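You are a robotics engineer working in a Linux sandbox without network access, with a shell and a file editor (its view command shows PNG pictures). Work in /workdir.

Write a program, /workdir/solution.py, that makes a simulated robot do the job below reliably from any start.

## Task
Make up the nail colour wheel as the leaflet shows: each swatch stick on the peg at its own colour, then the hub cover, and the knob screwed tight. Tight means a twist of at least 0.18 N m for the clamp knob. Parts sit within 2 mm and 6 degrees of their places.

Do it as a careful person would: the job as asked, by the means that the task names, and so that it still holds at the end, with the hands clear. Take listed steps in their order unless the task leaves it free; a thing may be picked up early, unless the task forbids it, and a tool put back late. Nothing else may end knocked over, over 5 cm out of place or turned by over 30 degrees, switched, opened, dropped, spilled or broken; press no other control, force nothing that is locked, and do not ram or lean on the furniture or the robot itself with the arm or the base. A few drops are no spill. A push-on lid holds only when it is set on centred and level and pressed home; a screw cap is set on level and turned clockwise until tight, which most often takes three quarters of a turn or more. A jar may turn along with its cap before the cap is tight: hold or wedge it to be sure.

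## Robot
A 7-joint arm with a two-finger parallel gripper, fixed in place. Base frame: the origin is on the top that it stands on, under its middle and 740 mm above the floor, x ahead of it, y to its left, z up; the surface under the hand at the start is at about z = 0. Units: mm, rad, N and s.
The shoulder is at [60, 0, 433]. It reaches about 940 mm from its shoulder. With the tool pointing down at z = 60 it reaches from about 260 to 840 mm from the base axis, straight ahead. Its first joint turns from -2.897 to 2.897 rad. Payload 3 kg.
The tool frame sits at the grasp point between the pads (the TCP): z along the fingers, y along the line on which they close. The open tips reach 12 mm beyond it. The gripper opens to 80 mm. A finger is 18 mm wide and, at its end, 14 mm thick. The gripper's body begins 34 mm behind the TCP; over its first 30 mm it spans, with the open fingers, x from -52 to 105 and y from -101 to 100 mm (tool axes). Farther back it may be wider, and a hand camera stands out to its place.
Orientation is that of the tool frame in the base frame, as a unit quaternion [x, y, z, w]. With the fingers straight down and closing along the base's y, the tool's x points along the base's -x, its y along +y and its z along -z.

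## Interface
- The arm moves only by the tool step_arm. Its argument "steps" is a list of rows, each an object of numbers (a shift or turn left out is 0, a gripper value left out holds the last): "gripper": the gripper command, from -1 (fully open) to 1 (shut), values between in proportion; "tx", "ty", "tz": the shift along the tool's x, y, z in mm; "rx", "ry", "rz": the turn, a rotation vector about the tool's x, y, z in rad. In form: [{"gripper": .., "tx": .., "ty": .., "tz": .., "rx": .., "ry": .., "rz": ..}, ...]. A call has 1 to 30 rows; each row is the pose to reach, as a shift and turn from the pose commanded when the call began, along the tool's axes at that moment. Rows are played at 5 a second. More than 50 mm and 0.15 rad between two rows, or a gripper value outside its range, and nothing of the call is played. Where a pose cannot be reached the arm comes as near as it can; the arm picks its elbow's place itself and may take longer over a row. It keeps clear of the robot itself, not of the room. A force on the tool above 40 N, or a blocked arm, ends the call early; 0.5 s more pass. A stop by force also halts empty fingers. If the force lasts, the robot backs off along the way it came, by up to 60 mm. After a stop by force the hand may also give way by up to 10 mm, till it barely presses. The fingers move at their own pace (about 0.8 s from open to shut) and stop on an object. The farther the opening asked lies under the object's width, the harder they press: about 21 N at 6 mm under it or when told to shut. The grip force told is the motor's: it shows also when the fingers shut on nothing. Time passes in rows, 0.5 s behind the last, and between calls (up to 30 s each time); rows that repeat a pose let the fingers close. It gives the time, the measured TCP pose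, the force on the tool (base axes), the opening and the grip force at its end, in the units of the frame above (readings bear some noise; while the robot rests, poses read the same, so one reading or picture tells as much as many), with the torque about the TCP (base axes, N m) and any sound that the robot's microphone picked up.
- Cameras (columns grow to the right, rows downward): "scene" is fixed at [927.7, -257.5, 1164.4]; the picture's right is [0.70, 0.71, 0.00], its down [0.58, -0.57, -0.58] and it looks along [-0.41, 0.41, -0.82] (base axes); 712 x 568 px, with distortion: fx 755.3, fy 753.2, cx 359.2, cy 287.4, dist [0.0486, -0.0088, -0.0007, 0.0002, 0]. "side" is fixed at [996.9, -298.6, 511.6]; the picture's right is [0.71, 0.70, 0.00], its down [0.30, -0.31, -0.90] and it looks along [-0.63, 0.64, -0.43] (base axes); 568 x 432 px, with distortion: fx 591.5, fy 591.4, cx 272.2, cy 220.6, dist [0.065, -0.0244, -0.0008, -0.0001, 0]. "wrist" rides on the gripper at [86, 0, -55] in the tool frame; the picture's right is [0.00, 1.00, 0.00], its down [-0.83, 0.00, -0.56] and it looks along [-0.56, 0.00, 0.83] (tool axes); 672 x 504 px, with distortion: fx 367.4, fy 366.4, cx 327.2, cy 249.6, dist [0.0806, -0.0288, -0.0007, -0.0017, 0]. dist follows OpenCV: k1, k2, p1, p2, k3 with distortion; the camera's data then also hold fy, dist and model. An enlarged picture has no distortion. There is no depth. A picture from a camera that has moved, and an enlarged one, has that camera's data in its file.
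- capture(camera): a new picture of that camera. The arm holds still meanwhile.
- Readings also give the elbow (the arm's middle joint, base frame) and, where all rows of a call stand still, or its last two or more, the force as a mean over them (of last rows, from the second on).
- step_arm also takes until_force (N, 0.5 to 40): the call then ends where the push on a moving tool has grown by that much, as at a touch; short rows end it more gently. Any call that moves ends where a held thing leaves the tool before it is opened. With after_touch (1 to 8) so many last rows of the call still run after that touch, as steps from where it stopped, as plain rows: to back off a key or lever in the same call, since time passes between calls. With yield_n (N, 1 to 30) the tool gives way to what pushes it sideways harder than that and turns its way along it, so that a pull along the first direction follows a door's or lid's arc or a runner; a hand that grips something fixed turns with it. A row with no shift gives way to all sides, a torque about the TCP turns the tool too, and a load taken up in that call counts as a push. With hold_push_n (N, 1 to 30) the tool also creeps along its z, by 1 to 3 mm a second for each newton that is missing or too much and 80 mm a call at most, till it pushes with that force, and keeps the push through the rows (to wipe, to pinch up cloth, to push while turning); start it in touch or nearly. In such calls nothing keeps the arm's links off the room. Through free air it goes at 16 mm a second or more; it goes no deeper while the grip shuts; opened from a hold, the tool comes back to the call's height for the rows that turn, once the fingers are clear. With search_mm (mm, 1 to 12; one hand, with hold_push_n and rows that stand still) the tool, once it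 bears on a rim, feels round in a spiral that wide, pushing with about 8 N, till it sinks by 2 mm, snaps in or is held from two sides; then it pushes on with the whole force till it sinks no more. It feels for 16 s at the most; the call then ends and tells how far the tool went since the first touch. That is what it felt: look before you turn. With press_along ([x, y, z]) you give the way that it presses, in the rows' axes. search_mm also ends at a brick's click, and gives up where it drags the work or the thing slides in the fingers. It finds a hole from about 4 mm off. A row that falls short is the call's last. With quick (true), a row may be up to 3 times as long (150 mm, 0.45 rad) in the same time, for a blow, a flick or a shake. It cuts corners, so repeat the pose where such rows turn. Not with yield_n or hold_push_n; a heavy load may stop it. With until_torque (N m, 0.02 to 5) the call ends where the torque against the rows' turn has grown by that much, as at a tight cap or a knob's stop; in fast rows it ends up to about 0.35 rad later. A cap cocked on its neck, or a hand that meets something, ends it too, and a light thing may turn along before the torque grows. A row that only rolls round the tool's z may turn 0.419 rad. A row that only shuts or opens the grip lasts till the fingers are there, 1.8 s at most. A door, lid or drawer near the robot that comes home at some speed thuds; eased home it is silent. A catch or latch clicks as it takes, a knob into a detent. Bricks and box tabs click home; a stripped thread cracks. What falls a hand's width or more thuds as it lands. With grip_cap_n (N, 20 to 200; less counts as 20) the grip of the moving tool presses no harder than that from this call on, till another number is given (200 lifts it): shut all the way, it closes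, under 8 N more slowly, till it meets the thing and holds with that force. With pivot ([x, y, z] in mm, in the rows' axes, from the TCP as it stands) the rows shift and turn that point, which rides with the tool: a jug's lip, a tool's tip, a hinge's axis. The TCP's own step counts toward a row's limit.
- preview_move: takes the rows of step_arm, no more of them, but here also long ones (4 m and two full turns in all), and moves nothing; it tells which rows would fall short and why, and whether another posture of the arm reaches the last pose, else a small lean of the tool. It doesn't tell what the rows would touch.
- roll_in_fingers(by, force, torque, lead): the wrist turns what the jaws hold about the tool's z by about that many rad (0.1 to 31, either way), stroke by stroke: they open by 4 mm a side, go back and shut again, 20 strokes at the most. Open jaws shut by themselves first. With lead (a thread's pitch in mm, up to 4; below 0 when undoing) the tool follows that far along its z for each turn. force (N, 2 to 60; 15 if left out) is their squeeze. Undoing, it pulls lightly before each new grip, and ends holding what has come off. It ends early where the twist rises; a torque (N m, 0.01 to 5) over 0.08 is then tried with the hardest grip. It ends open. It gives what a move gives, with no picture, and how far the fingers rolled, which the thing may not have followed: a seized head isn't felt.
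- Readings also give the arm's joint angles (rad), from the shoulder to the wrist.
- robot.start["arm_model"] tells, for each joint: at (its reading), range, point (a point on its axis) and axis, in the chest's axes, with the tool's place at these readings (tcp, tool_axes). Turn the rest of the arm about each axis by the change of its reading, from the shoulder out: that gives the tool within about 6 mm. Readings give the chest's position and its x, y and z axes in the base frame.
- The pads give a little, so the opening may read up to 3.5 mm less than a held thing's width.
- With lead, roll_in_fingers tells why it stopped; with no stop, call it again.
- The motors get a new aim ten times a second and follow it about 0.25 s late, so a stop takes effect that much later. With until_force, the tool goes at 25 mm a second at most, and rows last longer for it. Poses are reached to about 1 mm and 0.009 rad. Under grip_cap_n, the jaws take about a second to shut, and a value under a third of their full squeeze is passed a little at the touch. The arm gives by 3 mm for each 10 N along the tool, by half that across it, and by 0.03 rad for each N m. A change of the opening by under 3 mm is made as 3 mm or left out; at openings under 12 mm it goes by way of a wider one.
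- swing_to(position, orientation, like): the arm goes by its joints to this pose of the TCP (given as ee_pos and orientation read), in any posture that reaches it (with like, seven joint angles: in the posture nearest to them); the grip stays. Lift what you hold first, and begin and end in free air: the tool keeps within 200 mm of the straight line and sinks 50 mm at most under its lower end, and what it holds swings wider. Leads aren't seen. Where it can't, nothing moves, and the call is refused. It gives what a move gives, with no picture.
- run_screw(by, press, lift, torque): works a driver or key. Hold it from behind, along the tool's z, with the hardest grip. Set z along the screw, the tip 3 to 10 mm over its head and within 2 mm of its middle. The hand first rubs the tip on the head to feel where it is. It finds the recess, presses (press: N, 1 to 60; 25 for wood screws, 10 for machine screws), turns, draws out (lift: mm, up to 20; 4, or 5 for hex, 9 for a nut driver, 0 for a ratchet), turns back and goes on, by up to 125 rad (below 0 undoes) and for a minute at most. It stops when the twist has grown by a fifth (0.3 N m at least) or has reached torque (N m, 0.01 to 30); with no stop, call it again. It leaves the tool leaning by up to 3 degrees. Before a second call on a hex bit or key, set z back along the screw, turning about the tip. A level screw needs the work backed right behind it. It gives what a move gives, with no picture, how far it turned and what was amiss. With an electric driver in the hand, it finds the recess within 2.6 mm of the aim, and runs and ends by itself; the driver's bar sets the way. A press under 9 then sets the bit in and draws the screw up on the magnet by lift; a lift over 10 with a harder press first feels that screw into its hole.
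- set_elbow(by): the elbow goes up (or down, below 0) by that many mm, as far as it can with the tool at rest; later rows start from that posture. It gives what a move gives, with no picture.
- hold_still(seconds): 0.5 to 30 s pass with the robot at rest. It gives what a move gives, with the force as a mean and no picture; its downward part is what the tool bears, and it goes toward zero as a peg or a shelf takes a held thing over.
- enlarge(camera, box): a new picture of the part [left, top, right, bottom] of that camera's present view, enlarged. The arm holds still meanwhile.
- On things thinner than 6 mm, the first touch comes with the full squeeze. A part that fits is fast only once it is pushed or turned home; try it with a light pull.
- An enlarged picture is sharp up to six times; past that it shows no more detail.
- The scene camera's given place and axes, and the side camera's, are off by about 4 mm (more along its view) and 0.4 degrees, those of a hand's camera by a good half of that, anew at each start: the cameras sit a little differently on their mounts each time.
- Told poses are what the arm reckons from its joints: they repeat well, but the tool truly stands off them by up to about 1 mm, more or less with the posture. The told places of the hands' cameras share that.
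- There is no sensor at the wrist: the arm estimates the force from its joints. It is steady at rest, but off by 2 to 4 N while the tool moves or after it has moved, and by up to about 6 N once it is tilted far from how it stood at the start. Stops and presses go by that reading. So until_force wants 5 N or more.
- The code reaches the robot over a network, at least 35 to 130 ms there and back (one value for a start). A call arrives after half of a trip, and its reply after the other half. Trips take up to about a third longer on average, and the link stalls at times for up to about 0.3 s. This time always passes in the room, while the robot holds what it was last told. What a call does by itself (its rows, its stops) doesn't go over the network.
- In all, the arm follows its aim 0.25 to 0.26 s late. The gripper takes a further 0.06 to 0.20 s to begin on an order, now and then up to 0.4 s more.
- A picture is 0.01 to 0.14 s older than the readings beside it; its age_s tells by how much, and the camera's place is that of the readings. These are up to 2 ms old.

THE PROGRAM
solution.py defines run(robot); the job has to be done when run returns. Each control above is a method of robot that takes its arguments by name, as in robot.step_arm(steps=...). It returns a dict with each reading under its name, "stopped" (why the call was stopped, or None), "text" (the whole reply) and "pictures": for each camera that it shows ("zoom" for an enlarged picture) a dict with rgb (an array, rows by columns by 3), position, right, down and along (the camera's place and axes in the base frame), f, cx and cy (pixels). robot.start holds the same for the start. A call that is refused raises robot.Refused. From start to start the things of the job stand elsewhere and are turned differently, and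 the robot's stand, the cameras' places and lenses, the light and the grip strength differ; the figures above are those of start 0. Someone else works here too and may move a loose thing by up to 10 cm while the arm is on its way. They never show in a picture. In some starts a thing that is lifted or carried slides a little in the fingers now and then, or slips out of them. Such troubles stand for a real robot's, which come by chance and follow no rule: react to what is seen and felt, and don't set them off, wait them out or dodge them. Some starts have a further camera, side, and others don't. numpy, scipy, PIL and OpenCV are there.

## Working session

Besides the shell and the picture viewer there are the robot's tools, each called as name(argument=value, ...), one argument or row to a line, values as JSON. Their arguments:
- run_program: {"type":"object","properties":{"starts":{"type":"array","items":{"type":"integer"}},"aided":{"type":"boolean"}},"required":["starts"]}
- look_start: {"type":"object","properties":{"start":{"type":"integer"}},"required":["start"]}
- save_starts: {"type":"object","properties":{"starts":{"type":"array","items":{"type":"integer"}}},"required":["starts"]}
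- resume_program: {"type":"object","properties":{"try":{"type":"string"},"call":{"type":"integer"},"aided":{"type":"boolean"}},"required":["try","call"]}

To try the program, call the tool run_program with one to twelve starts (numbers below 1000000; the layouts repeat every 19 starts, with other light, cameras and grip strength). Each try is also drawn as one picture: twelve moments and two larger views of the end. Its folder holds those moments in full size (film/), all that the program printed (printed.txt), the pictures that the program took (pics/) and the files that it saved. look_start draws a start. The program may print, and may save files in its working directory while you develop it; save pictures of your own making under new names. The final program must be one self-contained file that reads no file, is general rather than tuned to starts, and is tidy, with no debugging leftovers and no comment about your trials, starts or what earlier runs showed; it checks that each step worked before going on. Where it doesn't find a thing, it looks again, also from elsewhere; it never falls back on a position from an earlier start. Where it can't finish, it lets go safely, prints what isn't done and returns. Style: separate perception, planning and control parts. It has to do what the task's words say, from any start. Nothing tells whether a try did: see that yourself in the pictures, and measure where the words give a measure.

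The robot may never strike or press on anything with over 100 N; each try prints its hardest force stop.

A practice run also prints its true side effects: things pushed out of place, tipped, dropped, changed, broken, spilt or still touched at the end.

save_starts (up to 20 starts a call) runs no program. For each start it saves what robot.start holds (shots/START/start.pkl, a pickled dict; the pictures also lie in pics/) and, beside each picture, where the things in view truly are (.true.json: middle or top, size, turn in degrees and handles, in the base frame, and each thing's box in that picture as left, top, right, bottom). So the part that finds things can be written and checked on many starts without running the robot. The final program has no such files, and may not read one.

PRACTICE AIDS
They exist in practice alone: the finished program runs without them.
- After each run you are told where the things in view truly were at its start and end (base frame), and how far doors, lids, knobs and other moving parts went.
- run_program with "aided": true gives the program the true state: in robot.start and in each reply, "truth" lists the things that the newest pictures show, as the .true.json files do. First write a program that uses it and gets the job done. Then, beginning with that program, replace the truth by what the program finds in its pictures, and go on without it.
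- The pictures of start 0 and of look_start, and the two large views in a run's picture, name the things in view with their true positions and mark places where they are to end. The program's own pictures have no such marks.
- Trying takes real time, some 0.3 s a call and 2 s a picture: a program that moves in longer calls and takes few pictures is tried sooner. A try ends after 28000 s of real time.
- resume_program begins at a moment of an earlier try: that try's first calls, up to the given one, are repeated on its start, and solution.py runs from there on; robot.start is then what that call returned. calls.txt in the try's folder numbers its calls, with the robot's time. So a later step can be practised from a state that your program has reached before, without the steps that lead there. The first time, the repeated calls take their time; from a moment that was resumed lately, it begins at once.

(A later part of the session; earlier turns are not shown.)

View /workdir/dev/a.png

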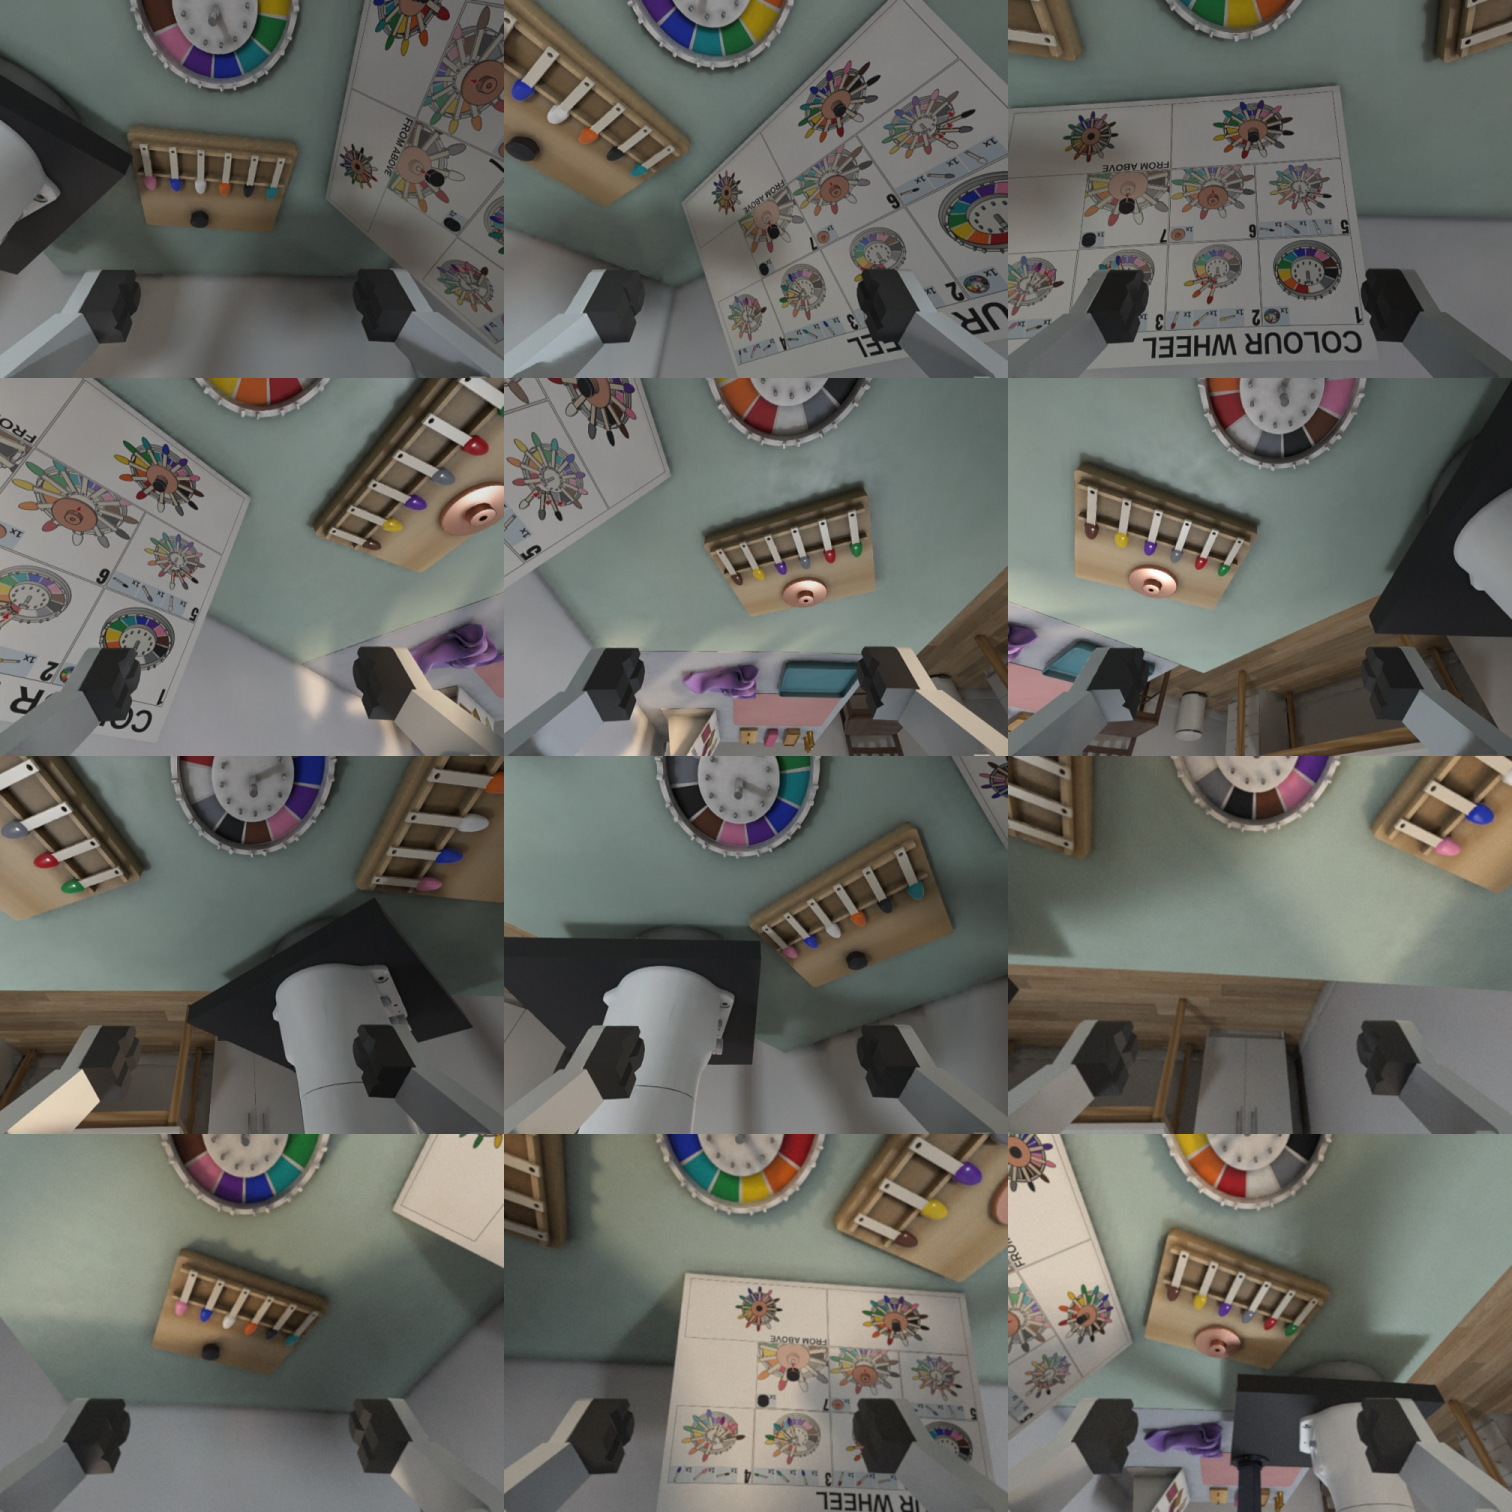

